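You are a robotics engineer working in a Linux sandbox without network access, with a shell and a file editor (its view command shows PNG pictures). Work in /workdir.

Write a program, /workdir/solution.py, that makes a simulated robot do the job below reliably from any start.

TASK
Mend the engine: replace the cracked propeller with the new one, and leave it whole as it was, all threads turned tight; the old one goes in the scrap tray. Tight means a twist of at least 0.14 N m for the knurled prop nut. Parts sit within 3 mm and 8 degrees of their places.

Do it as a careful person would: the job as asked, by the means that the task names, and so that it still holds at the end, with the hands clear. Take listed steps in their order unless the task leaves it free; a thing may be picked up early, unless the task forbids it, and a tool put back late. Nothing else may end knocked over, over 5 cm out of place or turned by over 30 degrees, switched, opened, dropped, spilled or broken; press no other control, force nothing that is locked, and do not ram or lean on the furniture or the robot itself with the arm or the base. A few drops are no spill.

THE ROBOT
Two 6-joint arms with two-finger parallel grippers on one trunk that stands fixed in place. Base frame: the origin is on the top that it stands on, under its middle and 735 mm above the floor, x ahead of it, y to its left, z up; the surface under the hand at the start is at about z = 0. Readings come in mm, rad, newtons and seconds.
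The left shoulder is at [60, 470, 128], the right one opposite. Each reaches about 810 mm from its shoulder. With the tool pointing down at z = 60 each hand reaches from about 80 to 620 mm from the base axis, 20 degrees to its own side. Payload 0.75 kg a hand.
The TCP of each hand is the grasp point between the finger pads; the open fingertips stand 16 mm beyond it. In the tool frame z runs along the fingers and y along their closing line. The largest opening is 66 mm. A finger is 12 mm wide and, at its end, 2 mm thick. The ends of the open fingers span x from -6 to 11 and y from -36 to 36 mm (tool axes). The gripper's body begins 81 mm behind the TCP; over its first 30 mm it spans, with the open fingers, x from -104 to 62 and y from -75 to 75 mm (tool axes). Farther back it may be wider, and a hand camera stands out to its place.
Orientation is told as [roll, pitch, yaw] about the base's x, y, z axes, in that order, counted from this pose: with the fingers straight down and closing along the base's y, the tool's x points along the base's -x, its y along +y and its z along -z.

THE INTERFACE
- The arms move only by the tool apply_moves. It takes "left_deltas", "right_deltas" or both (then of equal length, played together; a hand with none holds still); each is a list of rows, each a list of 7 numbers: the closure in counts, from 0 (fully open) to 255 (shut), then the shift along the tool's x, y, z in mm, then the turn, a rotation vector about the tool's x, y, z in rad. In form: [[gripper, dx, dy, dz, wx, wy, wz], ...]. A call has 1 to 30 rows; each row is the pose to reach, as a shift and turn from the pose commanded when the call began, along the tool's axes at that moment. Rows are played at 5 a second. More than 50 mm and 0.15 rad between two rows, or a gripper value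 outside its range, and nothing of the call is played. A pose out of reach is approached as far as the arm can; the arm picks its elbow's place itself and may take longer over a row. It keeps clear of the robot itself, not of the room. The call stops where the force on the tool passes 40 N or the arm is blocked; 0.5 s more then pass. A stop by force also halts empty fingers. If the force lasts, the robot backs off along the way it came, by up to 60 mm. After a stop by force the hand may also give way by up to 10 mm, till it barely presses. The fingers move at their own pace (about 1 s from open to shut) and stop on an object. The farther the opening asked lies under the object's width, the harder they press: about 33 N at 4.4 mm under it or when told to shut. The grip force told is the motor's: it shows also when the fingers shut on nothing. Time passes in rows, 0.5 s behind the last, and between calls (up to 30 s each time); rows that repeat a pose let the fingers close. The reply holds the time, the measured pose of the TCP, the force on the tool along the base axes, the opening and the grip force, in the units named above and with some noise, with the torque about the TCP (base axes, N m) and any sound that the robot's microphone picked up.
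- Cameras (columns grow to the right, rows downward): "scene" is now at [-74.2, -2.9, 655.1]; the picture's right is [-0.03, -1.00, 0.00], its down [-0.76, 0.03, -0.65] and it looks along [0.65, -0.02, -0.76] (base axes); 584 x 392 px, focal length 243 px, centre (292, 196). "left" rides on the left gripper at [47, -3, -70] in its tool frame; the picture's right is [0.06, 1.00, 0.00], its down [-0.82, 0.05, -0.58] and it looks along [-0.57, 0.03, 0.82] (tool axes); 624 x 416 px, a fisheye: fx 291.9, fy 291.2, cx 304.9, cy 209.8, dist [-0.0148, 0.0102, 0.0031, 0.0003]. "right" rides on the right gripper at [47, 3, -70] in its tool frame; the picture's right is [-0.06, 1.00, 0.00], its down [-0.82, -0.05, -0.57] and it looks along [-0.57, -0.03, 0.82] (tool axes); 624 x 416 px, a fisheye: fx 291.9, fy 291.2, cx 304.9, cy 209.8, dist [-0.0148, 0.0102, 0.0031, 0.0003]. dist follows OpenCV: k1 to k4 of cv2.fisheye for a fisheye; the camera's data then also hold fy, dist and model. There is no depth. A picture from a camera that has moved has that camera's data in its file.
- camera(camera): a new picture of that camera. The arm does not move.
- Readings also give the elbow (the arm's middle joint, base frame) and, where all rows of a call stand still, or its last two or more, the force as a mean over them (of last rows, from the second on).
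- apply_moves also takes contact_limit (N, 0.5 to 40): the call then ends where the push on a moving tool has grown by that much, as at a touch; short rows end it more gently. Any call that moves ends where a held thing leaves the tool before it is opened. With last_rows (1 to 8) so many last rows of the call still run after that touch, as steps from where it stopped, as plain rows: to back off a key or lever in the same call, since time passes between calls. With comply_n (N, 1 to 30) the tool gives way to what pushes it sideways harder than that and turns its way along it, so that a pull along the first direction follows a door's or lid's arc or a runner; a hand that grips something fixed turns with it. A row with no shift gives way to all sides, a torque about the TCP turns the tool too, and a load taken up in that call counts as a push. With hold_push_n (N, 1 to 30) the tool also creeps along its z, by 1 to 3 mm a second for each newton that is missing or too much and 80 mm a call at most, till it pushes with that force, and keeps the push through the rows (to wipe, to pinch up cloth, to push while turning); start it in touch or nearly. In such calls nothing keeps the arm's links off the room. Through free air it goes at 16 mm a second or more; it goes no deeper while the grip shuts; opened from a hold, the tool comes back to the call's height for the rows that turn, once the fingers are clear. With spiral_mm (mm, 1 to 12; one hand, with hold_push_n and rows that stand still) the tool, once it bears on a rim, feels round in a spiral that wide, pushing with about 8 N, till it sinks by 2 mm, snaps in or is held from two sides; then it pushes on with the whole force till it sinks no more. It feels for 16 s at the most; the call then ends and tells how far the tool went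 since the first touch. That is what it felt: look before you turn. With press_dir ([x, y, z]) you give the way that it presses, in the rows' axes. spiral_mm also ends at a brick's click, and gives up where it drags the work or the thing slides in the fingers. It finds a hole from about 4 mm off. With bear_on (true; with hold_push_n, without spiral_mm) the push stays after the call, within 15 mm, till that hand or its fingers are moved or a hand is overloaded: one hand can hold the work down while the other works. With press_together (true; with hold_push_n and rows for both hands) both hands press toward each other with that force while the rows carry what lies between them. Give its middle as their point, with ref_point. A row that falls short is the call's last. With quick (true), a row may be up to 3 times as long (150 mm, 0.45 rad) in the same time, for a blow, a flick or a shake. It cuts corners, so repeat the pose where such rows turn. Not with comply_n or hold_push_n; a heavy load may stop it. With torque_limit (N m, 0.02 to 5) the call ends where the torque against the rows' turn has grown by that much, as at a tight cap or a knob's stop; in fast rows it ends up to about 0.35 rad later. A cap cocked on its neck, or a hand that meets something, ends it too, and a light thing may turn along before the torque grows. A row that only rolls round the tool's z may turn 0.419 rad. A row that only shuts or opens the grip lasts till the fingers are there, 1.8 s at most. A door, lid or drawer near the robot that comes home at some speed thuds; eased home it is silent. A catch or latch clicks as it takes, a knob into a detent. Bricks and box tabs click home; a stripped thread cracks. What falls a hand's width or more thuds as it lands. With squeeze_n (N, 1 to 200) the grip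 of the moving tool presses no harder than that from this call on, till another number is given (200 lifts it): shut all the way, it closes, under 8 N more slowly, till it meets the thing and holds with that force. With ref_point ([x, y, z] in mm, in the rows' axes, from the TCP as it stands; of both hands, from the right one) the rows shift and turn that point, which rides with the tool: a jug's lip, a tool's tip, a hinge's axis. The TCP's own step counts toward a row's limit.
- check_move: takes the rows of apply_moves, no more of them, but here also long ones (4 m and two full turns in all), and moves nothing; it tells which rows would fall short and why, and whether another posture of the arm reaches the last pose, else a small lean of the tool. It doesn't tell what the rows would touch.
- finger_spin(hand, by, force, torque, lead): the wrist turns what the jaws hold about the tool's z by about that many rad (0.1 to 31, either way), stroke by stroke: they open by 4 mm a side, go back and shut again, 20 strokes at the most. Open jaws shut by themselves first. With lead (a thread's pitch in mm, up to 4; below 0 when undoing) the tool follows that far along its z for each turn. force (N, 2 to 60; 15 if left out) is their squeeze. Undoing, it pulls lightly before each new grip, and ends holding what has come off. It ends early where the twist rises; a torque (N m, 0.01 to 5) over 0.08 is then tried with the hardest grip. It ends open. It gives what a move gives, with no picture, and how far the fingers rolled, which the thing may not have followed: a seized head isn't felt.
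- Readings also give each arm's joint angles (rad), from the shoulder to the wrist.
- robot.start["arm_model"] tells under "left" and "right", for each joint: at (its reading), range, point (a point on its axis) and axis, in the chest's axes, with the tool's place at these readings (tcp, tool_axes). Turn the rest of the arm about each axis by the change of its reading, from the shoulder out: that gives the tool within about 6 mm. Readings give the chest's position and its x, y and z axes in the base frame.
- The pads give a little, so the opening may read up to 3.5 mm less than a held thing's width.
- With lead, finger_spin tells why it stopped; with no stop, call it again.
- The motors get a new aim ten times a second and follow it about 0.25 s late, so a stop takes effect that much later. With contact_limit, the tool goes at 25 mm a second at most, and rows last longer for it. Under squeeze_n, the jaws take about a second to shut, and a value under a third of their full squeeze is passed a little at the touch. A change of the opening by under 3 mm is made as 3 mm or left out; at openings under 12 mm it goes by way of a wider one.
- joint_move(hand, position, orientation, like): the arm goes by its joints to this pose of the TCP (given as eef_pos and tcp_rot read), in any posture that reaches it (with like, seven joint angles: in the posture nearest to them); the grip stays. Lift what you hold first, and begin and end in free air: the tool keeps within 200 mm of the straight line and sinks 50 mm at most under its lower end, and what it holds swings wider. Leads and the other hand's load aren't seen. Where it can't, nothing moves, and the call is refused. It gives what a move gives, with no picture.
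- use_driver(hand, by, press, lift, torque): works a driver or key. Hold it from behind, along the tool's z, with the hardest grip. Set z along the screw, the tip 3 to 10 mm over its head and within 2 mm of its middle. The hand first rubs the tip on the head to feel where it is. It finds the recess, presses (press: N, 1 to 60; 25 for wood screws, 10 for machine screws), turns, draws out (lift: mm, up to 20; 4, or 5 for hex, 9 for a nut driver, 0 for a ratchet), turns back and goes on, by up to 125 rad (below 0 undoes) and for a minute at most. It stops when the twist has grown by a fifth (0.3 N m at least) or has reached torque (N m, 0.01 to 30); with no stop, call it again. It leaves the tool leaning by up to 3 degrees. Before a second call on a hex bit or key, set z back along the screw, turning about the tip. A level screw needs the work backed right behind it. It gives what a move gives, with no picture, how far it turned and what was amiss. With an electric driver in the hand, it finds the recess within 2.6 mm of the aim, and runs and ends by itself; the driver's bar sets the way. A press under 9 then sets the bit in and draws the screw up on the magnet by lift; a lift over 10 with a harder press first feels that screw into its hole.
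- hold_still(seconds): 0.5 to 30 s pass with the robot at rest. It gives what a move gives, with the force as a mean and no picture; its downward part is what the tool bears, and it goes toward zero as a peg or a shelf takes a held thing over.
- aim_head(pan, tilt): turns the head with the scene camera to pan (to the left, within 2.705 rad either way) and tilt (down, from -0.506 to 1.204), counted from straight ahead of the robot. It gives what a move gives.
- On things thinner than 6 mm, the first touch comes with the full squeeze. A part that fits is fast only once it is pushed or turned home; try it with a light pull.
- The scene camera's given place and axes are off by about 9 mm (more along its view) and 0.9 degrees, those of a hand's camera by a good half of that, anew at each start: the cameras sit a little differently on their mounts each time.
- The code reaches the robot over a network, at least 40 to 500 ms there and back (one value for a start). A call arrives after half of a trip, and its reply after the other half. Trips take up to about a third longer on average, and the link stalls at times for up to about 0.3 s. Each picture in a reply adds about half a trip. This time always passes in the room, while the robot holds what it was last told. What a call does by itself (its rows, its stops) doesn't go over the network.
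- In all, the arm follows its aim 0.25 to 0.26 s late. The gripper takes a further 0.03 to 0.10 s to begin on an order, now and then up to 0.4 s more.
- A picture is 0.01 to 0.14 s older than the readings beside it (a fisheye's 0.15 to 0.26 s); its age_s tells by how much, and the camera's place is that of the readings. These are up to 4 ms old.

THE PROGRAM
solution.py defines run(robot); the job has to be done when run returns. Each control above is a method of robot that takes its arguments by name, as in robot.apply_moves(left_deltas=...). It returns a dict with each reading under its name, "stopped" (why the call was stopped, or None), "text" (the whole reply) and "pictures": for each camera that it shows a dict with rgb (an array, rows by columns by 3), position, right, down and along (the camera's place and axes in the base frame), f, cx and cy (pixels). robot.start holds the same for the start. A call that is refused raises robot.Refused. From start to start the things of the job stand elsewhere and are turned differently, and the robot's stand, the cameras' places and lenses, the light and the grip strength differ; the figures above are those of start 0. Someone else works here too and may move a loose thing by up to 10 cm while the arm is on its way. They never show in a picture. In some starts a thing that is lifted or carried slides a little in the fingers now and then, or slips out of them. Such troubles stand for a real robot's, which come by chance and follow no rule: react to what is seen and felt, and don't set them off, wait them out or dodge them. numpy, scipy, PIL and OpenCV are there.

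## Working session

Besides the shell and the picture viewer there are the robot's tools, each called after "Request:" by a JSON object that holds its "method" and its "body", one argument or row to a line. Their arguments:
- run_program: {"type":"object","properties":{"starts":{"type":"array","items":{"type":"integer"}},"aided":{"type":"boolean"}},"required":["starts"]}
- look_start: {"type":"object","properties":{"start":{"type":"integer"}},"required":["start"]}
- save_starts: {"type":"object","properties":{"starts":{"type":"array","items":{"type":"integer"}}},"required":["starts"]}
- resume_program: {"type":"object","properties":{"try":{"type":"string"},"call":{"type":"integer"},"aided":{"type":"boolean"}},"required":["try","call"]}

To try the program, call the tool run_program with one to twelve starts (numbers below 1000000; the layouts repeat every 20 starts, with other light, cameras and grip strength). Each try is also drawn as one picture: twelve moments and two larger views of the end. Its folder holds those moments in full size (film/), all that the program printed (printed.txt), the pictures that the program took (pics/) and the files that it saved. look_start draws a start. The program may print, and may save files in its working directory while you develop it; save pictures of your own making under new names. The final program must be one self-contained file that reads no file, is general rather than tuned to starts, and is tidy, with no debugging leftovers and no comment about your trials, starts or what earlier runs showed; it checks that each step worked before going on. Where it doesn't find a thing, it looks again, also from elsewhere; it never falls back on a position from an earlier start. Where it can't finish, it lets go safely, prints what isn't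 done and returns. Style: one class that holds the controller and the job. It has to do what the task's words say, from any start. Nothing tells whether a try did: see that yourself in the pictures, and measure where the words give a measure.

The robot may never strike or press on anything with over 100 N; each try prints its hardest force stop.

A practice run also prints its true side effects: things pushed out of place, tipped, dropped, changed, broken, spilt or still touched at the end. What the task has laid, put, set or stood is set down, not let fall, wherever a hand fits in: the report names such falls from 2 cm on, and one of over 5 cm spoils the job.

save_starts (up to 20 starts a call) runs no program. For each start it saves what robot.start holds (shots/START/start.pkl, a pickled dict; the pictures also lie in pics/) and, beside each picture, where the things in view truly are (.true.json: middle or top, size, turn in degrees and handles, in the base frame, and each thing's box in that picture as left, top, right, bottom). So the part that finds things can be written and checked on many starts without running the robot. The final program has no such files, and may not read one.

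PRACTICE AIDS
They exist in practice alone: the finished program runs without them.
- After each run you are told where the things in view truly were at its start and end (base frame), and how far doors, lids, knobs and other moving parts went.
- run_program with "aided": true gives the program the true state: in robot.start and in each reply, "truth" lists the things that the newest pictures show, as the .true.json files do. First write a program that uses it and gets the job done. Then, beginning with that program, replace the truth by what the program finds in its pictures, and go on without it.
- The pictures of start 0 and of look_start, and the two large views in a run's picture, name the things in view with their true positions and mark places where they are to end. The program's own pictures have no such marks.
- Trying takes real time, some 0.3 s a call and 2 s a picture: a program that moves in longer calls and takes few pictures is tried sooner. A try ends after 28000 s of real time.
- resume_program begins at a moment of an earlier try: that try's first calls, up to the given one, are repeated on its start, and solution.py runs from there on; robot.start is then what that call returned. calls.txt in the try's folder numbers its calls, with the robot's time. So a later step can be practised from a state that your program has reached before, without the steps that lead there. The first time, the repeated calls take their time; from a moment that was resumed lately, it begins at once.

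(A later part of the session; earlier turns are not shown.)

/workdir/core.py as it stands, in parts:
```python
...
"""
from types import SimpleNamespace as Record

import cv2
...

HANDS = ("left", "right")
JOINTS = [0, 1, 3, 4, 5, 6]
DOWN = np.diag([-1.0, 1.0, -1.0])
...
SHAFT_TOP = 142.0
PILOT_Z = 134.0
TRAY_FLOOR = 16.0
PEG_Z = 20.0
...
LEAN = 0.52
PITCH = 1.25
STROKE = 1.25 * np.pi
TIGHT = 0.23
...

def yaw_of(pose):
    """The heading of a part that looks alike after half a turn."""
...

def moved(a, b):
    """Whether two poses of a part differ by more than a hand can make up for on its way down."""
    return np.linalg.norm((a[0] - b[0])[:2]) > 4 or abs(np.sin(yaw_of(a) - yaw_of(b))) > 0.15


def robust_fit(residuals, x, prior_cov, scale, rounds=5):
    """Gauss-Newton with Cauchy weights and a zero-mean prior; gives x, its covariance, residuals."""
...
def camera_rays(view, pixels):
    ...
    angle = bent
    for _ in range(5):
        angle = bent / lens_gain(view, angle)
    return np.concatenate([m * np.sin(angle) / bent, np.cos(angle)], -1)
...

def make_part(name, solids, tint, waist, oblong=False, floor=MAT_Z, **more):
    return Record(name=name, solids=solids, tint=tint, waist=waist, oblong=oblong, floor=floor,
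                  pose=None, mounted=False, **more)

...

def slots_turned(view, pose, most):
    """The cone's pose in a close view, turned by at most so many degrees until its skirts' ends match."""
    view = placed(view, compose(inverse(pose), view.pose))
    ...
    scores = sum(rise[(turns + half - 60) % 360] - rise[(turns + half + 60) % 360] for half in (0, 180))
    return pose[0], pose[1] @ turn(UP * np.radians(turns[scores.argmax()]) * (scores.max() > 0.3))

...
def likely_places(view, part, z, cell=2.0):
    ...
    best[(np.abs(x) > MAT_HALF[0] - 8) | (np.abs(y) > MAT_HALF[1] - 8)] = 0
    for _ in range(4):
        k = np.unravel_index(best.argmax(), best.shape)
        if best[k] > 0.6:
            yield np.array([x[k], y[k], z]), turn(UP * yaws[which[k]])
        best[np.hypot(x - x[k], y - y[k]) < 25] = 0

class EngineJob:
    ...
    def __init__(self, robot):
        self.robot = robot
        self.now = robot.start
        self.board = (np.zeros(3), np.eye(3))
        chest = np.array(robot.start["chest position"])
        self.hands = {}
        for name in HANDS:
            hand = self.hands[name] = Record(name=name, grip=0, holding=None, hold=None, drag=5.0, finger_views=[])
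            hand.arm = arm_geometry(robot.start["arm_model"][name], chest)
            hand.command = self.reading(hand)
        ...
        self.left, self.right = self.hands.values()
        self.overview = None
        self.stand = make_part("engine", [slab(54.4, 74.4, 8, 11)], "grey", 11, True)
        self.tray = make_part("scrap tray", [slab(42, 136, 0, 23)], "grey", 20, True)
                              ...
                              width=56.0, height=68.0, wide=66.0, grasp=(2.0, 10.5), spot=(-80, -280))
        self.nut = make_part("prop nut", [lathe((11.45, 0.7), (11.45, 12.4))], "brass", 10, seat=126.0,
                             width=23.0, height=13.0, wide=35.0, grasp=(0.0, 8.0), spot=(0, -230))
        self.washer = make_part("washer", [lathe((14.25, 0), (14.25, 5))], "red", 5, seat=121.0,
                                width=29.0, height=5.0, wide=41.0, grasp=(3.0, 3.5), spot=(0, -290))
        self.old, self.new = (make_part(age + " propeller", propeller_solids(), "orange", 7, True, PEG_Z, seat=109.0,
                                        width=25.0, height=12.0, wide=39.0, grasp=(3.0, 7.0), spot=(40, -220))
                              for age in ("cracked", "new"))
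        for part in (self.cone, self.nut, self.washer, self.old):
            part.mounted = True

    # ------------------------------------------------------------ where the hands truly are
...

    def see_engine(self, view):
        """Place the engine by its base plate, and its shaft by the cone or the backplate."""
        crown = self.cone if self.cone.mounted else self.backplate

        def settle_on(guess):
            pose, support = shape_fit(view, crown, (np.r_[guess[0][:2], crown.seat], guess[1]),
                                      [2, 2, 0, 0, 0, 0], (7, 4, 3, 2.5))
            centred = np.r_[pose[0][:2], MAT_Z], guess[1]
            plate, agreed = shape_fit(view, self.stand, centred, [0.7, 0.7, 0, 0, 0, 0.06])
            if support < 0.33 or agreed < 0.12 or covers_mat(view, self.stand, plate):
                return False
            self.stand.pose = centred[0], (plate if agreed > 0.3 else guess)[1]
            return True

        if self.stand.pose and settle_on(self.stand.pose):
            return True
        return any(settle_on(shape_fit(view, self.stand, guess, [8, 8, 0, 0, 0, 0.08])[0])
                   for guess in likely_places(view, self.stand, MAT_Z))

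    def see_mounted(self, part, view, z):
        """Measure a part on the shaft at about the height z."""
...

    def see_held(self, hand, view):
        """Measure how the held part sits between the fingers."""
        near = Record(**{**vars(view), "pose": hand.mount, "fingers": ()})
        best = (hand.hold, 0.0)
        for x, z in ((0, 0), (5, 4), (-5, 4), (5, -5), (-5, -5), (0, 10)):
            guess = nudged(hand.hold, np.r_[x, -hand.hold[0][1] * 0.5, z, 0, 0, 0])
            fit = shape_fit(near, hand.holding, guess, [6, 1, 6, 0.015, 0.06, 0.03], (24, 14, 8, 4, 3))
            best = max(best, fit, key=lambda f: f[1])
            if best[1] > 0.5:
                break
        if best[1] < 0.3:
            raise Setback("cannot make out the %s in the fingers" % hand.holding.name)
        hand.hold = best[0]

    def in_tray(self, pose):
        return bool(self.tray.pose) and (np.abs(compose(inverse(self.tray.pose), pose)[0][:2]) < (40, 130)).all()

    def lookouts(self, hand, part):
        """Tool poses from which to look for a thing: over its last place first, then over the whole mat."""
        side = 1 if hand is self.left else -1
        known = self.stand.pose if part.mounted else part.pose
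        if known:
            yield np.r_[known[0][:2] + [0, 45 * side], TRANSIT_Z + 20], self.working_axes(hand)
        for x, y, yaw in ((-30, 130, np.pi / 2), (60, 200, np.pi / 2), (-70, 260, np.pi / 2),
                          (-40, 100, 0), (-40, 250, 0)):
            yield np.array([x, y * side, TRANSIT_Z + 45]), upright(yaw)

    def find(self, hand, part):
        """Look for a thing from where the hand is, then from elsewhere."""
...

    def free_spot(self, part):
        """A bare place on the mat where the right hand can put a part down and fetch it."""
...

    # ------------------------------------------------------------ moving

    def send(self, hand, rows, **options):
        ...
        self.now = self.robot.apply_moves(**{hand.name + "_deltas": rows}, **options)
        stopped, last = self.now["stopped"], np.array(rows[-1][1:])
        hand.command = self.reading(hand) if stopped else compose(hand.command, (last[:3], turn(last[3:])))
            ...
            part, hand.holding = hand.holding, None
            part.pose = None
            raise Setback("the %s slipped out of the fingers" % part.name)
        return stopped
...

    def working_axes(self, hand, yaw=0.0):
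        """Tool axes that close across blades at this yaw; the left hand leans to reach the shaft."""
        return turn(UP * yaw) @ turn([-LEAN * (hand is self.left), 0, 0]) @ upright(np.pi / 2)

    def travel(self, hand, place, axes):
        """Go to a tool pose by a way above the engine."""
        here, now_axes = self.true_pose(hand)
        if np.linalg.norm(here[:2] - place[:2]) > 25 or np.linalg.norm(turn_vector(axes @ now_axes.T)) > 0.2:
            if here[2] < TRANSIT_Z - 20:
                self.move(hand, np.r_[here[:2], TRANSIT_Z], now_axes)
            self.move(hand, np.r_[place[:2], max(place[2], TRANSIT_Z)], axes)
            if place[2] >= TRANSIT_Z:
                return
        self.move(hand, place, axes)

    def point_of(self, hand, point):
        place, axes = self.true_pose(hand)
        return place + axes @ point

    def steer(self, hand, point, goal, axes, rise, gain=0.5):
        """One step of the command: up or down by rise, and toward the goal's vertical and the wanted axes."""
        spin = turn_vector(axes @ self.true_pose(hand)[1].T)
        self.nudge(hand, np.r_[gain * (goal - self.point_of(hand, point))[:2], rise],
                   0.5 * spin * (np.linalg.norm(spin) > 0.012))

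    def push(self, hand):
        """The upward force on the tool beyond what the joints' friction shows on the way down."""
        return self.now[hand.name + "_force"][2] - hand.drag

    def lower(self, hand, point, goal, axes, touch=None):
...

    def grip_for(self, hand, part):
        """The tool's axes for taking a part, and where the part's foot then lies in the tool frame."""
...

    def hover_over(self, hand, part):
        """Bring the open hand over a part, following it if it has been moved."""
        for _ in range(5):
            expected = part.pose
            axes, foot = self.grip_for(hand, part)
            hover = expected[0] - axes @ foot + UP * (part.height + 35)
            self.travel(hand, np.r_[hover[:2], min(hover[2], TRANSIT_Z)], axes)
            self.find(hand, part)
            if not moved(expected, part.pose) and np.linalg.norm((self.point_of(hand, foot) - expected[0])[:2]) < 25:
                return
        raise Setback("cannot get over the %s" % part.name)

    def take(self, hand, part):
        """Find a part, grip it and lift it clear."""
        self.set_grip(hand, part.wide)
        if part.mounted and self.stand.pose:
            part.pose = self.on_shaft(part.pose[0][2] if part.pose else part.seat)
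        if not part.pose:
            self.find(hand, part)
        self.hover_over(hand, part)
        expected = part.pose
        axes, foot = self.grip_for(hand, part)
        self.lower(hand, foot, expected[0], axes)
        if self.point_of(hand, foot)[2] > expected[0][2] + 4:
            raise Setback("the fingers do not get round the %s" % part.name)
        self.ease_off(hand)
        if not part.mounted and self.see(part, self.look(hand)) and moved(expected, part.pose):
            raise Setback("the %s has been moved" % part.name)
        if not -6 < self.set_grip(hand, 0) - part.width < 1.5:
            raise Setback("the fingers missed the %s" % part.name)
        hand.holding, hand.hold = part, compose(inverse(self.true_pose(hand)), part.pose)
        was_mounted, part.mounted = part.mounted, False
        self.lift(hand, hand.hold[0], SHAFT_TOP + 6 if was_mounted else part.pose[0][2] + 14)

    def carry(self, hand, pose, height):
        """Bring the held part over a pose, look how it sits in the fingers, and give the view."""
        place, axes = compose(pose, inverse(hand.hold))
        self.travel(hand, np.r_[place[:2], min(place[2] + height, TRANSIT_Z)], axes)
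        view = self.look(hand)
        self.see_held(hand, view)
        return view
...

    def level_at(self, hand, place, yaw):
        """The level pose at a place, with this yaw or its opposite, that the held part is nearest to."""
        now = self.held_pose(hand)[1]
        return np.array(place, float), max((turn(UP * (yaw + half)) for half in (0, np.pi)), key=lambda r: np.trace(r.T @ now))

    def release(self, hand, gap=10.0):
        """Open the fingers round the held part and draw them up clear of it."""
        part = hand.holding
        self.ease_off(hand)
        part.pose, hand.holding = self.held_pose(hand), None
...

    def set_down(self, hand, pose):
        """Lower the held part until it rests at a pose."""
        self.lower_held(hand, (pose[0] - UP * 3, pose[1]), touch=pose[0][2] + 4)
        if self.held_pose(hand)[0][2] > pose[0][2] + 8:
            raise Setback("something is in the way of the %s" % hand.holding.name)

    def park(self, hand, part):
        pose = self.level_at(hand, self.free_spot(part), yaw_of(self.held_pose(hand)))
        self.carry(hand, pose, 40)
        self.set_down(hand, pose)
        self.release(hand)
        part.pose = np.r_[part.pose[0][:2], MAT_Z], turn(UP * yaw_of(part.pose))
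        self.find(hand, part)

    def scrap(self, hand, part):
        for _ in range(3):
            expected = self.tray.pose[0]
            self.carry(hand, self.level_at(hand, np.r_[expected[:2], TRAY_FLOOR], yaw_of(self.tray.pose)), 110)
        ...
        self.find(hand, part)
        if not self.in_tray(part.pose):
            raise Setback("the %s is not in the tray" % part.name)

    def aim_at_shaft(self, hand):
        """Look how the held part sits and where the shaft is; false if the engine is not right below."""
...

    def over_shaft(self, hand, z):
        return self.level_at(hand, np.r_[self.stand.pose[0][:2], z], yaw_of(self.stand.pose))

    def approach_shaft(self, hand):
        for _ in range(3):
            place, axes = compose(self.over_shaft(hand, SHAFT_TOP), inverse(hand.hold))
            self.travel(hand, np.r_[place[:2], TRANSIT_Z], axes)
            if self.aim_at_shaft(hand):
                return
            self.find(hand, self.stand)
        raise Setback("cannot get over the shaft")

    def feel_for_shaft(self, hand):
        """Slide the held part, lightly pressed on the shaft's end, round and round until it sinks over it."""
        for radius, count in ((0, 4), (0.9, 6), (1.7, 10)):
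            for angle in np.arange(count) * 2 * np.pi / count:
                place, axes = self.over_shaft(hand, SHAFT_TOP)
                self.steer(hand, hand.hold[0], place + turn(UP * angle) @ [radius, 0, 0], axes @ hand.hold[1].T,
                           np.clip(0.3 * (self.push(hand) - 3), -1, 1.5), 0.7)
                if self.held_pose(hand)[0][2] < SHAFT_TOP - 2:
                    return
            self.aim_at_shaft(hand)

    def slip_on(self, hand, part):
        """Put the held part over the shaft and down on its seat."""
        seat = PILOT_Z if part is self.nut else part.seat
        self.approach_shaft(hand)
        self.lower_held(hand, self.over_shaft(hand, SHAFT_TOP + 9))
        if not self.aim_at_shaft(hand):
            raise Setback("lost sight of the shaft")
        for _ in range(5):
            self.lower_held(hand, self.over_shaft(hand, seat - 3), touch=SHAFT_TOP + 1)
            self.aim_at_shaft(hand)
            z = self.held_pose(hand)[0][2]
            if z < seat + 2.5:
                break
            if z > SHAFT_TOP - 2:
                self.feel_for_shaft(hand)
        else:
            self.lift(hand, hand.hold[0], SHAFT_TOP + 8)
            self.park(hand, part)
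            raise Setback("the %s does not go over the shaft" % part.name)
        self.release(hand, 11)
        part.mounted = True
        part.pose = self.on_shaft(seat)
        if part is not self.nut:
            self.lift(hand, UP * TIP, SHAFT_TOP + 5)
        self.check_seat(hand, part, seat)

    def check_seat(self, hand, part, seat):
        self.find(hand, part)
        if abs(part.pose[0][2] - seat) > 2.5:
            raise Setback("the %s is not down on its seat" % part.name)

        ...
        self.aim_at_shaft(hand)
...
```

```bash
cd /workdir; python - <<'E'
s=open('core.py').read()
def rep(a,b):
    global s
    assert s.count(a)>=1,a
    s=s.replace(a,b)
def between(a,b,new):
    global s
    i=s.index(a); j=s.index(b,i)
    s=s[:i]+new+s[j:]

rep('''PILOT_Z = 134.0
''','''NUT_HOME = 126.0
''')
rep('''PITCH = 1.25
''','')
rep('''from types import SimpleNamespace as Record
''','''from itertools import product
from types import SimpleNamespace as Record
''')
rep('''pose=None, mounted=False, **more)''','''pose=None, mounted=False, lost=False, misses=0, **more)''')
rep('''    for _ in range(4):
        k = np.unravel_index''','''    for _ in range(5):
        k = np.unravel_index''')
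rep('''y - y[k]) < 25] = 0''','''y - y[k]) < max(25, 0.45 * half * cell)] = 0''')
rep('''        for name in HANDS:
            hand = self.hands[name] = Record(name=name, grip=0, holding=None, hold=None, drag=5.0, finger_views=[])
''','''        for name, side in (("left", 1), ("right", -1)):
            hand = self.hands[name] = Record(name=name, side=side, grip=0, holding=None, hold=None, drag=5.0,
                                             finger_views=[], overview=None)
''')
rep('''HANDS = ("left", "right")
''','')
rep('''        self.overview = None
''','')
rep('''"brass", 10, seat=126.0,''','''"brass", 10, seat=134.0,''')
rep('''grasp=(3.0, 7.0), spot=(40, -220))''','''grasp=(3.0, 7.0), spot=(-20, -220))''')

between('    def see_engine','    def see_mounted','''    def see_engine(self, view):
        """Place the engine by its base plate, and its shaft by the cone or the backplate."""
        crown = self.cone if self.cone.mounted else self.backplate

        def settle_on(guess, least_crown, least_plate):
            pose, support = shape_fit(view, crown, (np.r_[guess[0][:2], crown.seat], guess[1]),
                                      [2, 2, 0, 0, 0, 0], (7, 4, 3, 2.5))
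            centred = np.r_[pose[0][:2], MAT_Z], guess[1]
            plate, agreed = shape_fit(view, self.stand, centred, [0.7, 0.7, 0, 0, 0, 0.06])
            if support < least_crown or agreed < least_plate or covers_mat(view, self.stand, plate):
                return False
            self.stand.pose = centred[0], (plate if agreed > 0.3 else guess)[1]
            return True

        if self.stand.pose and settle_on(self.stand.pose, 0.33, 0.12):
            return True
        return any(settle_on(shape_fit(view, self.stand, guess, [8, 8, 0, 0, 0, 0.08])[0], 0.48, 0.35)
                   for guess in likely_places(view, self.stand, MAT_Z))

''')
between('    def see_mounted','    def see_held','''    def see_mounted(self, part, view):
        """Measure the engine, and a part on its shaft."""
        if not self.see_engine(view):
            return False
        guess = self.on_shaft(part.pose[0][2] if part.pose else part.seat)
        fits = [shape_fit(view, part, nudged(guess, np.r_[0, 0, 0, 0, 0, yaw]), [0.6, 0.6, 4, 0, 0, 0.1 * part.oblong])
                for yaw in ((0, 0.15, -0.15) if part.oblong else (0,))]
        pose, support = max(fits, key=lambda fit: fit[1])
        if support < 0.35 or np.linalg.norm(pose[0][:2] - self.stand.pose[0][:2]) > 2.5:
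            return False
        part.pose = pose
        return True

    def see_loose(self, part, view):
        """Measure a thing on the mat, near its last place or anywhere else."""
        twin = self.old if part is self.new else self.new if part is self.old else None

        def fit(guess):
            pose, support = shape_fit(view, part, guess, [8, 8, 4 * (part.floor > MAT_Z), 0, 0, 0.08 * part.oblong])
            wrong = covers_mat(view, part, pose) if part is self.tray else twin and lies_within(pose, twin.pose, 20, 90)
            return pose, 0 if wrong else support

        enough = 0.25 if part is self.tray else 0.5
        pose, support = fit(part.pose) if part.pose else (None, 0)
        if support < enough:
            pose, support = max(map(fit, likely_places(view, part, part.floor)), key=lambda f: f[1], default=(None, 0))
            enough = max(enough, 0.4)
        if support >= enough:
            part.pose = pose
        return support >= enough

    def see(self, part, view):
        """Measure a thing in a view; one that has slipped may be on the shaft or on the mat."""
        if not view.sure:
            return False
        if part is self.stand:
            return self.see_engine(view)
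        for part.mounted in (True, False) if part.lost else (part.mounted,):
            if self.see_mounted(part, view) if part.mounted else self.see_loose(part, view):
                part.lost = False
                return True
        return False

''')
between('    def see_held','    def lookouts','''    def see_held(self, hand, view):
        """Measure how the held part sits between the fingers."""
        part, near = hand.holding, Record(**{**vars(view), "pose": hand.mount, "fingers": ()})
        slack = [6, 1, 6, 0.015, 0.06, 0.03 * part.oblong]
        best = (hand.hold, 0.0)
        for x, z in ((0, 0), (5, 4), (-5, 4), (5, -5), (-5, -5), (0, 10)):
            guess = nudged(hand.hold, np.r_[x, -hand.hold[0][1] * 0.5, z, 0, 0, 0])
            best = max(best, shape_fit(near, part, guess, slack, (24, 14, 8, 4, 3)), key=lambda fit: fit[1])
            if best[1] > 0.5:
                break
        if best[1] < 0.3:
            raise Setback("cannot make out the %s in the fingers" % part.name)
        hand.hold = best[0]
        if part is self.cone:
            hand.hold = slots_turned(near, shape_fit(near, part, slots_turned(near, hand.hold, 15), slack, (4, 3))[0], 4)

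''')
between('    def lookouts','    def find(self','''    def lookouts(self, hand, part):
        """Tool poses from which to look for a thing: over its last place first, then over the whole mat."""
        known = self.stand.pose if part.mounted else part.pose
        if known:
            yield np.r_[known[0][:2] + [0, 45 * hand.side], TRANSIT_Z + 20], self.working_axes(hand)
        for x, y, yaw in ((-30, 130, np.pi / 2), (60, 200, np.pi / 2), (-70, 260, np.pi / 2),
                          (-40, 100, 0), (-40, 250, 0)):
            yield np.array([x, y * hand.side, TRANSIT_Z + 45]), upright(yaw)

''')
between('    def free_spot','    # ------------------------------------------------------------ moving','''    def take_overview(self, hand):
        """Look at the hand's half of the mat as a whole."""
        self.travel(hand, np.array([-10, 170 * hand.side - 105, TRANSIT_Z + 30]), upright(np.pi / 2))
        hand.overview = self.look(hand)

    def free_spot(self, hand, part):
        """A bare place on the mat where the hand can put a part down and fetch it."""
        if not hand.overview:
            self.take_overview(hand)
        view = hand.overview
        spots = np.array([(x, y * hand.side, MAT_Z) for x in range(-100, 101, 10) for y in range(70, 311, 10)])
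        needed = np.vstack([*part.solids, *(lathe((r, 0)) for r in range(4, int(part.width / 2) + 22, 6))]) * [1, 1, 0]
        pixels = project(view, spots[:, None] + needed)
        bare = (sample(np.float32(tints(view)["teal"]), pixels) * in_sight(view, pixels)).mean(1) > 0.997
        for other in self.loose_parts(part):
            bare &= np.linalg.norm(spots - other.pose[0], axis=1) > (part.width + other.width) / 2 + 34
        for spot in sorted(spots[bare], key=lambda spot: np.hypot(spot[0] - part.spot[0], abs(spot[1]) + part.spot[1])):
            tool = spot + UP * TIP, upright(np.pi / 2)
            if self.crowding(tool, part) == 0 and self.reaches(hand, tool):
                return spot
        raise Failed("there is no free place for the %s" % part.name)

    def loose_parts(self, but):
        return [part for part in self.parts if part is not but and part.pose and not part.mounted]

    def crowding(self, tool, part):
        """How deep the engine and the other parts reach into the room that the gripper needs at a part."""
        engine = np.vstack([lathe((80, 10), (80, 50), (70, 90), (30, 130), (0, 160)),
                            *(np.linspace([0, -114, z], [0, 114, z], 20) for z in (30, 70, 108))])
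        things = [(engine, self.stand.pose), *((np.vstack(other.solids), other.pose) for other in self.loose_parts(part))]
        x, y, z = ((np.vstack([cloud @ pose[1].T + pose[0] for cloud, pose in things]) - tool[0]) @ tool[1]).T
        body = np.min([x + 118, 76 - x, 88 - np.abs(y), -66 - z], 0)
        fingers = np.min([x + 20 - 0.37 * z, 22 - 0.2 * z - x, part.wide / 2 + 16 - 0.45 * z - np.abs(y), 22 - z], 0)
        return max(0, body.max(), fingers.max())

    def joints_at(self, hand, pose):
        """The joint angles for a pose as read, with the wrist's roll inside one turn."""
        q = joints_for(hand.arm, pose, self.joints(hand))
        q[5] = (q[5] + np.pi) % (2 * np.pi) - np.pi
        return q

    def reaches(self, hand, tool):
        pose = self.as_read(hand, tool)
        q = self.joints_at(hand, pose)
        within = ((q > hand.arm.range[:, 0] + 0.1) & (q < hand.arm.range[:, 1] - 0.1)).all()
        return within and np.linalg.norm(forward(hand.arm, q)[0][0] - pose[0]) < 1

''')
rep('''        for part in (self.cone, self.nut, self.washer, self.old):
            part.mounted = True
''','''        self.parts = [self.cone, self.nut, self.washer, self.old, self.new]
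        for part in self.parts:
            part.mounted = part is not self.new
''')
rep('''def robust_fit(residuals''','''def lies_within(pose, other, half_x, half_y):
    return bool(other) and (np.abs(compose(inverse(other), pose)[0][:2]) < (half_x, half_y)).all()


def robust_fit(residuals''')
rep('''            part.pose = None
            raise Setback("the %s slipped''','''            part.pose, part.lost = None, True
            raise Setback("the %s slipped''')
between('    def working_axes','    def point_of','''    def working_axes(self, hand, yaw=0.0):
        """Tool axes that close across blades at this yaw; the left hand leans to reach the shaft."""
        return leaning(yaw, -LEAN * (hand is self.left))

    def travel(self, hand, place, axes):
        """Go to a tool pose by a way above the engine, rolling the wrist the way that it has room for."""
        here, now_axes = self.true_pose(hand)
        if np.linalg.norm(here[:2] - place[:2]) > 25 or np.linalg.norm(turn_vector(axes @ now_axes.T)) > 0.2:
            if here[2] < TRANSIT_Z - 20:
                self.move(hand, np.r_[here[:2], TRANSIT_Z], now_axes)
            above = np.r_[place[:2], max(place[2], TRANSIT_Z)]
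            q = self.joints(hand)
            roll = self.joints_at(hand, self.as_read(hand, (above, axes)))[5] - q[5]
            if abs(roll) > 2:
                self.play(hand, forward(hand.arm, q + np.eye(6)[5] * roll / 2)[0])
            self.move(hand, above, axes)
            if place[2] >= TRANSIT_Z:
                return
        self.move(hand, place, axes)

''')
rep('''def yaw_of(pose):''','''def leaning(yaw, lean):
    """Tool axes that close across blades at this yaw, and lean along them."""
    return turn(UP * yaw) @ turn([lean, 0, 0]) @ upright(np.pi / 2)


def yaw_of(pose):''')
between('    def steer','    def push(self','''    def steer(self, hand, point, goal, axes, rise, gain=0.5):
        """One step of the command: up or down by rise, and toward the goal's vertical and the wanted axes."""
        miss, spin = (goal - self.point_of(hand, point))[:2], turn_vector(axes @ self.true_pose(hand)[1].T)
        if np.linalg.norm(miss) > 35 or np.linalg.norm(spin) > 0.45:
            raise Setback("the %s hand is off its mark" % hand.name)
        if np.linalg.norm(hand.command[0] - self.reading(hand)[0]) > 60:
            raise Setback("the %s hand does not follow" % hand.name)
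        self.nudge(hand, np.r_[gain * miss, rise], 0.5 * spin * (np.linalg.norm(spin) > 0.012))

''')
between('    def grip_for','    def hover_over','''    def grips(self, hand, part):
        """The ways to grip a part, the best first: the tool's axes, and the part's foot in the tool frame."""
        def grip(axes):
            side, height = part.grasp
            height = height if part.mounted or part.oblong else max(height, 5.5)
            return axes, np.array([side, 0, 11.0]) - axes.T @ (UP * height)

        def cost(way):
            tool = part.pose[0] - way[0] @ way[1], way[0]
            awkward = np.linalg.norm(turn_vector(way[0] @ upright(np.pi / 2).T)) + 25 * (1 + way[0][2, 2])
            return awkward + self.crowding(tool, part) if self.reaches(hand, tool) else np.inf

        if part.mounted:
            return [grip(self.working_axes(hand, yaw_of(part.pose)))]
        turns = np.arange(0, 2 * np.pi, np.pi / 4 if part in (self.nut, self.washer) else np.pi)
        ways = [grip(leaning(yaw_of(part.pose) + yaw, lean)) for yaw, lean in product(turns, (0, LEAN, -LEAN))]
        ranked = sorted((cost(way), k) for k, way in enumerate(ways))
        return [ways[k] for price, k in ranked if price < min(np.inf, ranked[0][0] + 5)]

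''')
between('    def hover_over','    def carry(self','''    def hover_over(self, hand, part):
        """Bring the open hand over a part, following it if it has been moved; gives the grip."""
        for _ in range(5):
            expected, ways = part.pose, self.grips(hand, part)
            if not ways:
                raise Failed("the %s is out of reach" % part.name)
            axes, foot = ways[part.misses % len(ways)]
            hover = expected[0] - axes @ foot + UP * (part.height + 35)
            self.travel(hand, np.r_[hover[:2], min(hover[2], TRANSIT_Z)], axes)
            self.find(hand, part)
            if not moved(expected, part.pose) and np.linalg.norm((self.point_of(hand, foot) - expected[0])[:2]) < 25:
                return turn(UP * (yaw_of(part.pose) - yaw_of(expected))) @ axes, foot
        raise Setback("cannot get over the %s" % part.name)

    def check_still_there(self, hand, part):
        """With the fingers round a loose part, see that it lies as expected."""
        expected, view = part.pose, self.look(hand)
        if self.see(part, view) and part is self.cone and not moved(expected, part.pose):
            part.pose = slots_turned(view, part.pose, 90)
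        if moved(expected, part.pose):
            raise Setback("the %s has been moved" % part.name)

    def take(self, hand, part):
        """Find a part, grip it and lift it clear."""
        if part.mounted:
            part.pose = self.on_shaft(part.pose[0][2] if part.pose else part.seat)
        if not part.pose:
            self.set_grip(hand, WIDEST)
            self.find(hand, part)
        self.set_grip(hand, part.wide)
        axes, foot = self.hover_over(hand, part)
        self.lower(hand, foot, part.pose[0], axes)
        if self.point_of(hand, foot)[2] > part.pose[0][2] + 4:
            part.misses += 1
            raise Setback("the fingers do not get round the %s" % part.name)
        self.ease_off(hand)
        if not part.mounted:
            self.check_still_there(hand, part)
        if not -6.5 < self.set_grip(hand, 0) - part.width < 1.5:
            raise Setback("the fingers missed the %s" % part.name)
        if part in (self.nut, self.washer):
            part.pose = part.pose[0], turn(UP * np.arctan2(axes[1, 1], axes[0, 1]))
        hand.holding, hand.hold = part, compose(inverse(self.true_pose(hand)), part.pose)
        if part.mounted:
            self.draw_off(hand, part)
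        else:
            self.lift(hand, hand.hold[0], part.pose[0][2] + 14)

    def draw_off(self, hand, part):
        """Lift the gripped part off the shaft; if the engine comes along, put it back and let go."""
        start, axes = self.held_pose(hand)[0], self.true_pose(hand)[1]
        part.mounted = False
        self.lift(hand, hand.hold[0], start[2] + 5)
        if self.now[hand.name + "_force"][2] < -hand.drag - 13:
            self.lower(hand, hand.hold[0], start, axes)
            self.release(hand)
            part.mounted = True
            raise Setback("the %s does not come off" % part.name)
        self.lift(hand, hand.hold[0], SHAFT_TOP + 6)

''')
between('    def level_at','    def release','''    def level_at(self, hand, place, yaw):
        """The level pose of the held part at a place, with this yaw or its opposite, whichever suits the arm."""
        def ease(axes):
            tool = axes @ hand.hold[1].T
            return -tool[1, 0] - 3 * hand.side * tool[1, 2]

        return np.array(place, float), max((turn(UP * (yaw + half)) for half in (0, np.pi)), key=ease)

''')
between('    def set_down','    def scrap','''    def set_down(self, hand, pose):
        """Lower the held part until it rests at a pose."""
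        self.lower_held(hand, (pose[0] - UP * 3, pose[1]), touch=pose[0][2] + 4)
        if self.held_pose(hand)[0][2] > pose[0][2] + 8:
            hand.overview = None
            raise Setback("something is in the way of the %s" % hand.holding.name)

    def park(self, hand, part):
        """Put the held part down on the mat."""
        spot = self.free_spot(hand, part)
        self.carry(hand, self.level_at(hand, spot, 0), 40)
        self.set_down(hand, self.level_at(hand, spot, 0))
        self.release(hand)
        part.pose = np.r_[part.pose[0][:2], MAT_Z], turn(UP * yaw_of(part.pose))
        self.find(hand, part)

''')
rep('''        if not self.in_tray(part.pose):''','''        if not lies_within(part.pose, self.tray.pose, 35, 60):''')
between('    def aim_at_shaft','    def feel_for_shaft','''    def over_shaft(self, hand, z):
        return self.level_at(hand, np.r_[self.stand.pose[0][:2], z], yaw_of(self.stand.pose))

    def approach_shaft(self, hand):
        """Bring the held part high over the shaft and see that the engine is there; gives the view."""
        for _ in range(3):
            expected = self.stand.pose
            place, axes = compose(self.over_shaft(hand, SHAFT_TOP), inverse(hand.hold))
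            self.travel(hand, np.r_[place[:2], TRANSIT_Z], axes)
            view = self.look(hand)
            if not self.see(self.stand, view):
                self.find(hand, self.stand)
            elif not moved(expected, self.stand.pose):
                return view
        raise Setback("cannot get over the shaft")

    def aim_at_shaft(self, hand):
        """Look how the held part sits and, if it does not hide it, where the shaft is."""
        view, expected = self.look(hand), self.stand.pose
        self.see_held(hand, view)
        if self.see(self.stand, view) and moved(expected, self.stand.pose):
            raise Setback("the engine has moved")

''')
between('    def slip_on','    def bring','''    def slip_on(self, hand, part):
        """Put the held part over the shaft and down on its seat."""
        self.see_held(hand, self.approach_shaft(hand))
        self.lower_held(hand, self.over_shaft(hand, SHAFT_TOP + 9))
        self.aim_at_shaft(hand)
        for _ in range(5):
            self.lower_held(hand, self.over_shaft(hand, part.seat - 3), touch=SHAFT_TOP + 1)
            self.aim_at_shaft(hand)
            z = self.held_pose(hand)[0][2]
            if z < part.seat + 2.5:
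                break
            if z > SHAFT_TOP - 2:
                self.feel_for_shaft(hand)
        else:
            self.lift(hand, hand.hold[0], SHAFT_TOP + 8)
            self.park(hand, part)
            raise Setback("the %s does not go over the shaft" % part.name)
        self.leave_on_shaft(hand, part)

    def leave_on_shaft(self, hand, part):
        self.release(hand, 11)
        part.mounted, part.pose = True, self.on_shaft(part.seat)
        self.lift(hand, UP * TIP, SHAFT_TOP + 5)
        self.check_seat(hand, part, part.seat)

    def check_seat(self, hand, part, seat):
        self.find(hand, part)
        if abs(part.pose[0][2] - seat) > 2.5 or abs(yaw_of(part.pose) - yaw_of(self.stand.pose)) > 0.09:
            raise Setback("the %s does not sit right" % part.name)

    def snap_on(self, hand, part):
        """Put the held cone over the propeller and press it until it snaps onto the backplate."""
        self.approach_shaft(hand)
        self.lower_held(hand, self.over_shaft(hand, SHAFT_TOP))
        for z in (SHAFT_TOP - 14, part.seat - 3):
            self.see_held(hand, self.look(hand))
            self.lower_held(hand, self.over_shaft(hand, z), touch=part.seat + 18)
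        self.see_held(hand, self.look(hand))
        if self.held_pose(hand)[0][2] > part.seat + 6:
            self.lift(hand, hand.hold[0], SHAFT_TOP + 6)
            self.park(hand, part)
            raise Setback("the cone does not go down over the blades")
        for _ in range(20):
            if "snap" in self.now["text"]:
                return self.leave_on_shaft(hand, part)
            place, axes = self.over_shaft(hand, part.seat)
            self.steer(hand, hand.hold[0], place, axes @ hand.hold[1].T, -3.0 if self.push(hand) < 28 else -1.5, 0.3)
        raise Setback("the cone does not snap on")

''')
between('    def unscrew','    def tighten','''    def take_nut_off(self):
        """Unscrew the nut until it has stayed at the thread's end for some strokes, and put it aside."""
        hand, nut = self.right, self.nut
        if nut.mounted:
            nut.pose = nut.pose or self.on_shaft(NUT_HOME)
            self.look_at_nut(hand)
            strokes = at_end = 0
            while at_end < 3 and strokes < 16:
                self.grip_nut(hand, np.pi / 2 - STROKE / 2)
                self.roll(hand, -STROKE)
                self.set_grip(hand, nut.wide)
                strokes, at_end = strokes + 1, at_end + (nut.pose[0][2] > nut.seat - 1)
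            self.roll(hand, STROKE / 2)
        self.bring(hand, nut, self.park)

''')
rep('self.nut.pose[0][2] < self.nut.seat + 2','self.nut.pose[0][2] < NUT_HOME + 2')
rep('self.check_seat(hand, self.nut, self.nut.seat)','self.check_seat(hand, self.nut, NUT_HOME)')
rep('''        side = 1 if hand is self.left else -1
        self.travel(hand, np.array([-50, 280 * side,''','''        self.travel(hand, np.array([-50, 280 * hand.side,''')
rep('''        self.travel(self.right, np.array([-10, -275, TRANSIT_Z + 30]), upright(np.pi / 2))
        self.overview = self.look(self.right)
        self.find(self.right, self.stand)
''','''        self.take_overview(self.right)
        for thing in (self.stand, self.new):
            self.find(self.right, thing)
''')
rep('''                ("unscrew the nut", self.unscrew),
                ("take the nut off", lambda: self.bring(right, self.nut, self.park)),
''','''                ("take the nut off", self.take_nut_off),
''')
open('core.py','w').write(s)
E
python -c "import core"; grep -n "in_tray\|PILOT_Z\|clears_engine\|grip_for\|PITCH" core.py; python - <<'E'
import pickle,sys; sys.path.insert(0,'/workdir')
from dev import *
J=pickle.load(open('/workdir/runs/023_start5/s6.pkl','rb'))
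np.set_printoptions(precision=2)
for h in ('left','right'): print(J[h].arm.range.T)
L=pickle.load(open('/workdir/runs/023_start5/log.pkl','rb'))
Q=np.array([l[3]['right_joint angles'] for l in L if 'right_joint angles' in l[3]])[:,JOINTS]; print(Q.min(0),Q.max(0))
Q=np.array([l[3]['left_joint angles'] for l in L if 'left_joint angles' in l[3]])[:,JOINTS]; print(Q.min(0),Q.max(0))
E
```

```text
[[-3.05 -1.82  0.03 -3.05 -1.83 -3.05]
 [ 3.05  1.22  3.11  3.05  2.2   3.05]]
[[-3.05 -1.82  0.03 -3.05 -1.83 -3.05]
 [ 3.05  1.22  3.11  3.05  2.2   3.05]]
[ 0.41 -0.22  0.48 -0.04  0.87 -2.57] [1.05 0.76 2.28 0.07 1.93 1.51]
[ 0.4  -0.08  1.22  0.02  0.87  1.53] [0.95 0.47 1.69 0.69 1.61 2.42]
```

```bash
cd /workdir; python - <<'E'
s=open('core.py').read()
def rep(a,b):
    global s
    assert s.count(a)>=1,a
    s=s.replace(a,b)
rep('''def make_part(name, solids, tint, waist, oblong=False, floor=MAT_Z, **more):
    return Record(name=name, solids=solids, tint=tint, waist=waist, oblong=oblong, floor=floor,''','''def make_part(name, solids, tint, waist, oblong=False, floor=MAT_Z, ring=False, **more):
    return Record(name=name, solids=solids, tint=tint, waist=waist, oblong=oblong, floor=floor, ring=ring,''')
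rep('"brass", 10, seat','"brass", 10, ring=True, seat')
rep('"red", 5, seat','"red", 5, ring=True, seat')
rep('if part in (self.nut, self.washer) else','if part.ring else')
rep('if part in (self.nut, self.washer):','if part.ring:')
rep('''def moved(a, b):''','''def yaw_between(a, b):
    return (yaw_of(b) - yaw_of(a) + np.pi / 2) % np.pi - np.pi / 2


def moved(a, b):''')
rep('abs(np.sin(yaw_of(a) - yaw_of(b))) > 0.15','abs(yaw_between(a, b)) > 0.15')
rep('turn(UP * (yaw_of(part.pose) - yaw_of(expected)))','turn(UP * yaw_between(expected, part.pose))')
rep('abs(yaw_of(part.pose) - yaw_of(self.stand.pose)) > 0.09','abs(yaw_between(self.stand.pose, part.pose)) > 0.09')
rep('''def slots_turned(view, pose, most):
    """The cone's pose in a close view, turned by at most so many degrees until its skirts' ends match."""''','''def slots_turned(view, pose, most, unseen=0):
    """The cone's pose in a close view, turned until its skirts' ends match: by most degrees, by unseen if none show."""''')
rep('''np.radians(turns[scores.argmax()]) * (scores.max() > 0.3))''','''np.radians(turns[scores.argmax()] if scores.max() > 0.3 else unseen))''')
rep('slots_turned(view, part.pose, 90)','slots_turned(view, part.pose, 90, unseen=90)')
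rep('''        stopped, last = self.now''','''        self.snapped |= "snap" in self.now["text"]
        stopped, last = self.now''')
rep('''        self.now = robot.start
''','''        self.now = robot.start
        self.snapped = False
''')
rep('''            if "snap" in self.now["text"]:
                return''','''            if self.snapped:
                return''')
rep('''        self.approach_shaft(hand)
        self.lower_held(hand, self.over_shaft(hand, SHAFT_TOP))''','''        self.approach_shaft(hand)
        self.snapped = False
        self.lower_held(hand, self.over_shaft(hand, SHAFT_TOP))''')
rep('''        hand, running = self.right, []
''','''        hand, running = self.right, []
        self.set_grip(hand, self.nut.wide)
''')
open('core.py','w').write(s)
E
cat > /tmp/a.py <<'E'
import re,numpy as np
for st in range(5,17):
    step='';nut=[];stand=0;T=[];T2=[]
    for l in open('/workdir/runs/023_start%d/dev.txt'%st):
        if l.startswith('=='): step=l.split()[1]
        m=re.match(r'\s+TRUE #(\d+) (knurled prop nut|engine stand) \[(.*?)\]',l)
        if m and step in('s8','s9'):
            v=np.array(m.group(3).split(),float)
            if 'nut' in m.group(2): nut.append((step,int(m.group(1)),v[3]-stand))
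            else: stand=v[3]
        m=re.match(r'\s+#(\d+) . .* Tz (\S+) op (\S+)',l)
        if m and step=='s9': T.append((int(m.group(1)),float(m.group(2))))
        if 'draw_up' in l: fr=l.split()[-1][:5]
    y0=[y for s,n,y in nut if s=='s8'][-1]
    Y=[(n,y) for s,n,y in nut if s=='s9']; tot=0; last=y0
    for n,y in Y: tot+=(last-y+30)%360-30; last=y
    T=dict(T); print(st,'start',y0,'end',last,'total',tot,'fr',fr,[(int(y),T.get(n)) for n,y in Y[-7:]])
E
python /tmp/a.py
```

```text
5 start -53.0 end -50.0 total 2157.0 fr 0.03 [(83, 0.03), (-38, -0.19), (-41, 0.19), (-43, 0.19), (-46, 0.23), (-48, 0.25), (-50, 0.29)]
6 start -48.0 end 254.0 total 2218.0 fr 0.04 [(183, 0.04), (-41, 0.01), (95, 0.03), (262, -0.2), (259, 0.21), (257, 0.28), (254, 0.29)]
7 start -55.0 end -65.0 total 2170.0 fr 0.06 [(-41, 0.04), (94, 0.07), (-54, -0.2), (-57, 0.24), (-59, 0.27), (-62, 0.31), (-65, 0.29)]
8 start -43.0 end -43.0 total 2160.0 fr 0.03 [(183, 0.03), (-41, 0.03), (94, 0.01), (-36, -0.23), (-38, 0.23), (-41, 0.29), (-43, 0.26)]
9 start -48.0 end -66.0 total 2178.0 fr 0.05 [(94, 0.07), (-52, -0.19), (-55, 0.25), (-57, 0.22), (-60, 0.25), (-63, 0.3), (-66, 0.31)]
10 start -40.0 end 172.0 total 2668.0 fr 0.03 [(93, 0.01), (228, 0.05), (3, 0.03), (181, -0.18), (178, 0.23), (175, 0.25), (172, 0.29)]
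11 start -46.0 end -46.0 total 2160.0 fr 0.04 [(182, 0.05), (-42, 0.07), (93, 0.04), (-38, -0.27), (-40, 0.27), (-43, 0.27), (-46, 0.3)]
12 start -47.0 end -44.0 total 2157.0 fr 0.05 [(183, 0.03), (-43, 0.06), (92, 0.01), (-36, -0.19), (-38, 0.25), (-41, 0.28), (-44, 0.28)]
13 start -45.0 end -61.0 total 2176.0 fr 0.03 [(-43, 0.05), (93, -0.01), (-50, -0.22), (-53, 0.23), (-55, 0.24), (-58, 0.28), (-61, 0.28)]
14 start -48.0 end -59.0 total 2171.0 fr 0.04 [(86, 0.06), (83, 0.07), (-50, -0.17), (-52, 0.24), (-55, 0.2), (-57, 0.26), (-59, 0.29)]
15 start -47.0 end -50.0 total 2163.0 fr 0.05 [(-42, 0.02), (93, 0.05), (-39, -0.25), (-42, 0.24), (-45, 0.24), (-47, 0.29), (-50, 0.35)]
16 start -45.0 end -60.0 total 2175.0 fr 0.04 [(-43, 0.02), (92, 0.03), (-49, -0.21), (-52, 0.27), (-54, 0.26), (-57, 0.28), (-60, 0.29)]
```

```bash
cd /workdir; wc -l core.py dev.py; cat dev.py; cat drv.sh; cat solution.py
```

```text
 1378 core.py
   85 dev.py
 1463 total
import re,sys,pickle,os,time,traceback
sys.path.insert(0,'/workdir')
from core import *
import core
np.set_printoptions(suppress=True,precision=1,linewidth=200)
OUT=[]
def say(*a): OUT.append(' '.join(str(x) for x in a))
def ps(p): return 'None' if p is None else '%s y%.1f'%(p[0],np.degrees(yaw_of(p)))
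class Spy:
    def __init__(s,robot,n=0): s._r=robot; s.n=n; s.start=robot.start; s.Refused=robot.Refused; s.log=[]; s.B=None; s.last={}
    def __getattr__(s,k):
        f=getattr(s._r,k)
        def g(**a):
            o=f(**a); s.n+=1
            s.log.append((s.n,k,a,{x:y for x,y in o.items() if x not in('pictures','truth')}))
            extra=[l for l in o['text'].split('\n') if not l.startswith(('left','right','chest','head','clock'))]
            try:
                if o.get('truth'): s.truth(o['truth'])
            except Exception as e: say('truth?',repr(e),str(o['truth'])[:200])
            if k!='camera' and (extra or o['stopped']): say('  !! #%d'%s.n,o['stopped'],extra)
            return o
        return g
    def truth(s,T):
        T=T['things'] if isinstance(T,dict) else T
        for t in T:
            if t['name']=='teal project board': s.B=np.array(t['centre'][:2]+[0])
        for t in T:
            if 'centre' in t and s.B is not None and not re.search('board|leaflet',t['name']):
                v=np.r_[t['centre'][:2]-s.B[:2],t['foot_top_z'][0],t['yaw']+90,t['tilt']]
                if t['name'] not in s.last or np.abs(v-s.last[t['name']]).max()>1.5:
                    s.last[t['name']]=v; say('  TRUE #%d'%s.n,t['name'],v)
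class Dev(EngineJob):
    def __init__(s,robot,resume=None):
        s.first=0
        if resume:
            s.__dict__.update(pickle.load(open('/workdir/runs/'+resume+'.pkl','rb'))); s.robot=Spy(robot,s.ncall)
        else: super().__init__(Spy(robot))
        s.views=[]
    def mark(s,name):
        s.ncall=s.robot.n
        pickle.dump({k:v for k,v in s.__dict__.items() if k not in('robot','views')},open(name+'.pkl','wb'))
    def steps(s):
        begun=set()
        def wrap(i,t,f):
            def g():
                if i not in begun:
                    begun.add(i); s.first=i; s.now={k:v for k,v in s.now.items() if k not in('pictures','truth')}; s.mark('s%d'%i); say('== s%d #%d t%.0f'%(i,s.robot.n,s.now['clock']),t)
                f()
            return g
        return [(t,wrap(i,t,f)) for i,(t,f) in enumerate(super().steps())][s.first:]
    def locate(s,hand,view):
        v=super().locate(hand,view)
        s.views.append(Record(**{k:x for k,x in vars(v).items() if k not in('masks','mat_layers')},hand=hand.name,n=s.robot.n,now={k:x for k,x in s.now.items() if k!='pictures'},
            holding=hand.holding and hand.holding.name,hold=hand.hold,stand=s.stand.pose))
        say(f'  view{len(s.views)-1} #{s.robot.n} {hand.name[0]} sup{v.support} sur',v.surprise[:3],'tool',v.tool[0])
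        return v
    def see(s,part,view):
        r=super().see(part,view); say('   see',part.name,r,ps(part.pose),'| stand '+ps(s.stand.pose) if part.mounted else ''); return r
    def see_held(s,hand,view):
        super().see_held(hand,view); p=s.held_pose(hand)
        say('   held',hand.hold[0],'world',ps(p),'tilt',np.degrees(p[1][:2,2]))
    def send(s,hand,rows,**o):
        try: return super().send(hand,rows,**o)
        finally:
            p=s.true_pose(hand); h=p[0]+p[1]@hand.hold[0] if hand.holding else p[0]
            say('      #%d'%s.robot.n,hand.name[0],h,'cz%.0f'%(hand.command[0][2]-s.reading(hand)[0][2]),'Fz',s.now[hand.name+'_force'][2],'Tz',s.twist(hand),'op',s.opening(hand),o or '')
    def lower(s,*a,**k):
        r=super().lower(*a,**k); say('   lower',r,s.point_of(a[0],a[1]),'goal',a[2],'drag %.1f'%a[0].drag); return r
    def attempt(s,step):
        def g():
            try: step()
            except Setback as e: say('  SETBACK',e); raise
        super().attempt(g)
    def feel_for_shaft(s,hand):
        say('  FEEL'); super().feel_for_shaft(hand)
    def draw_up(s,hand,f):
        r=super().draw_up(hand,f); say('   draw_up',r,'friction',f); return r
    def go(s):
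        t=time.time()
        try: s.run()
        except Exception: say(traceback.format_exc()); print(traceback.format_exc()[-600:])
        finally:
            say('== end #%d t%.0f real %.0f'%(s.robot.n,s.now['clock'],time.time()-t))
            open('dev.txt','w').write('\n'.join(OUT)+'\n'); OUT.clear()
            pickle.dump(s.views,open('views.pkl','wb')); pickle.dump(s.robot.log,open('log.pkl','wb'))
#!/bin/bash
# drv.sh [resume mark] : make solution.py a dev driver
if [ -n "$1" ]; then R=",'$1'"; fi
cat > /workdir/solution.py <<X
import sys; sys.path.insert(0,'/workdir')
from dev import *
def run(robot):
    Dev(robot$R).go()
X
import sys; sys.path.insert(0,'/workdir')
from dev import *
def run(robot):
    Dev(robot).go()
```

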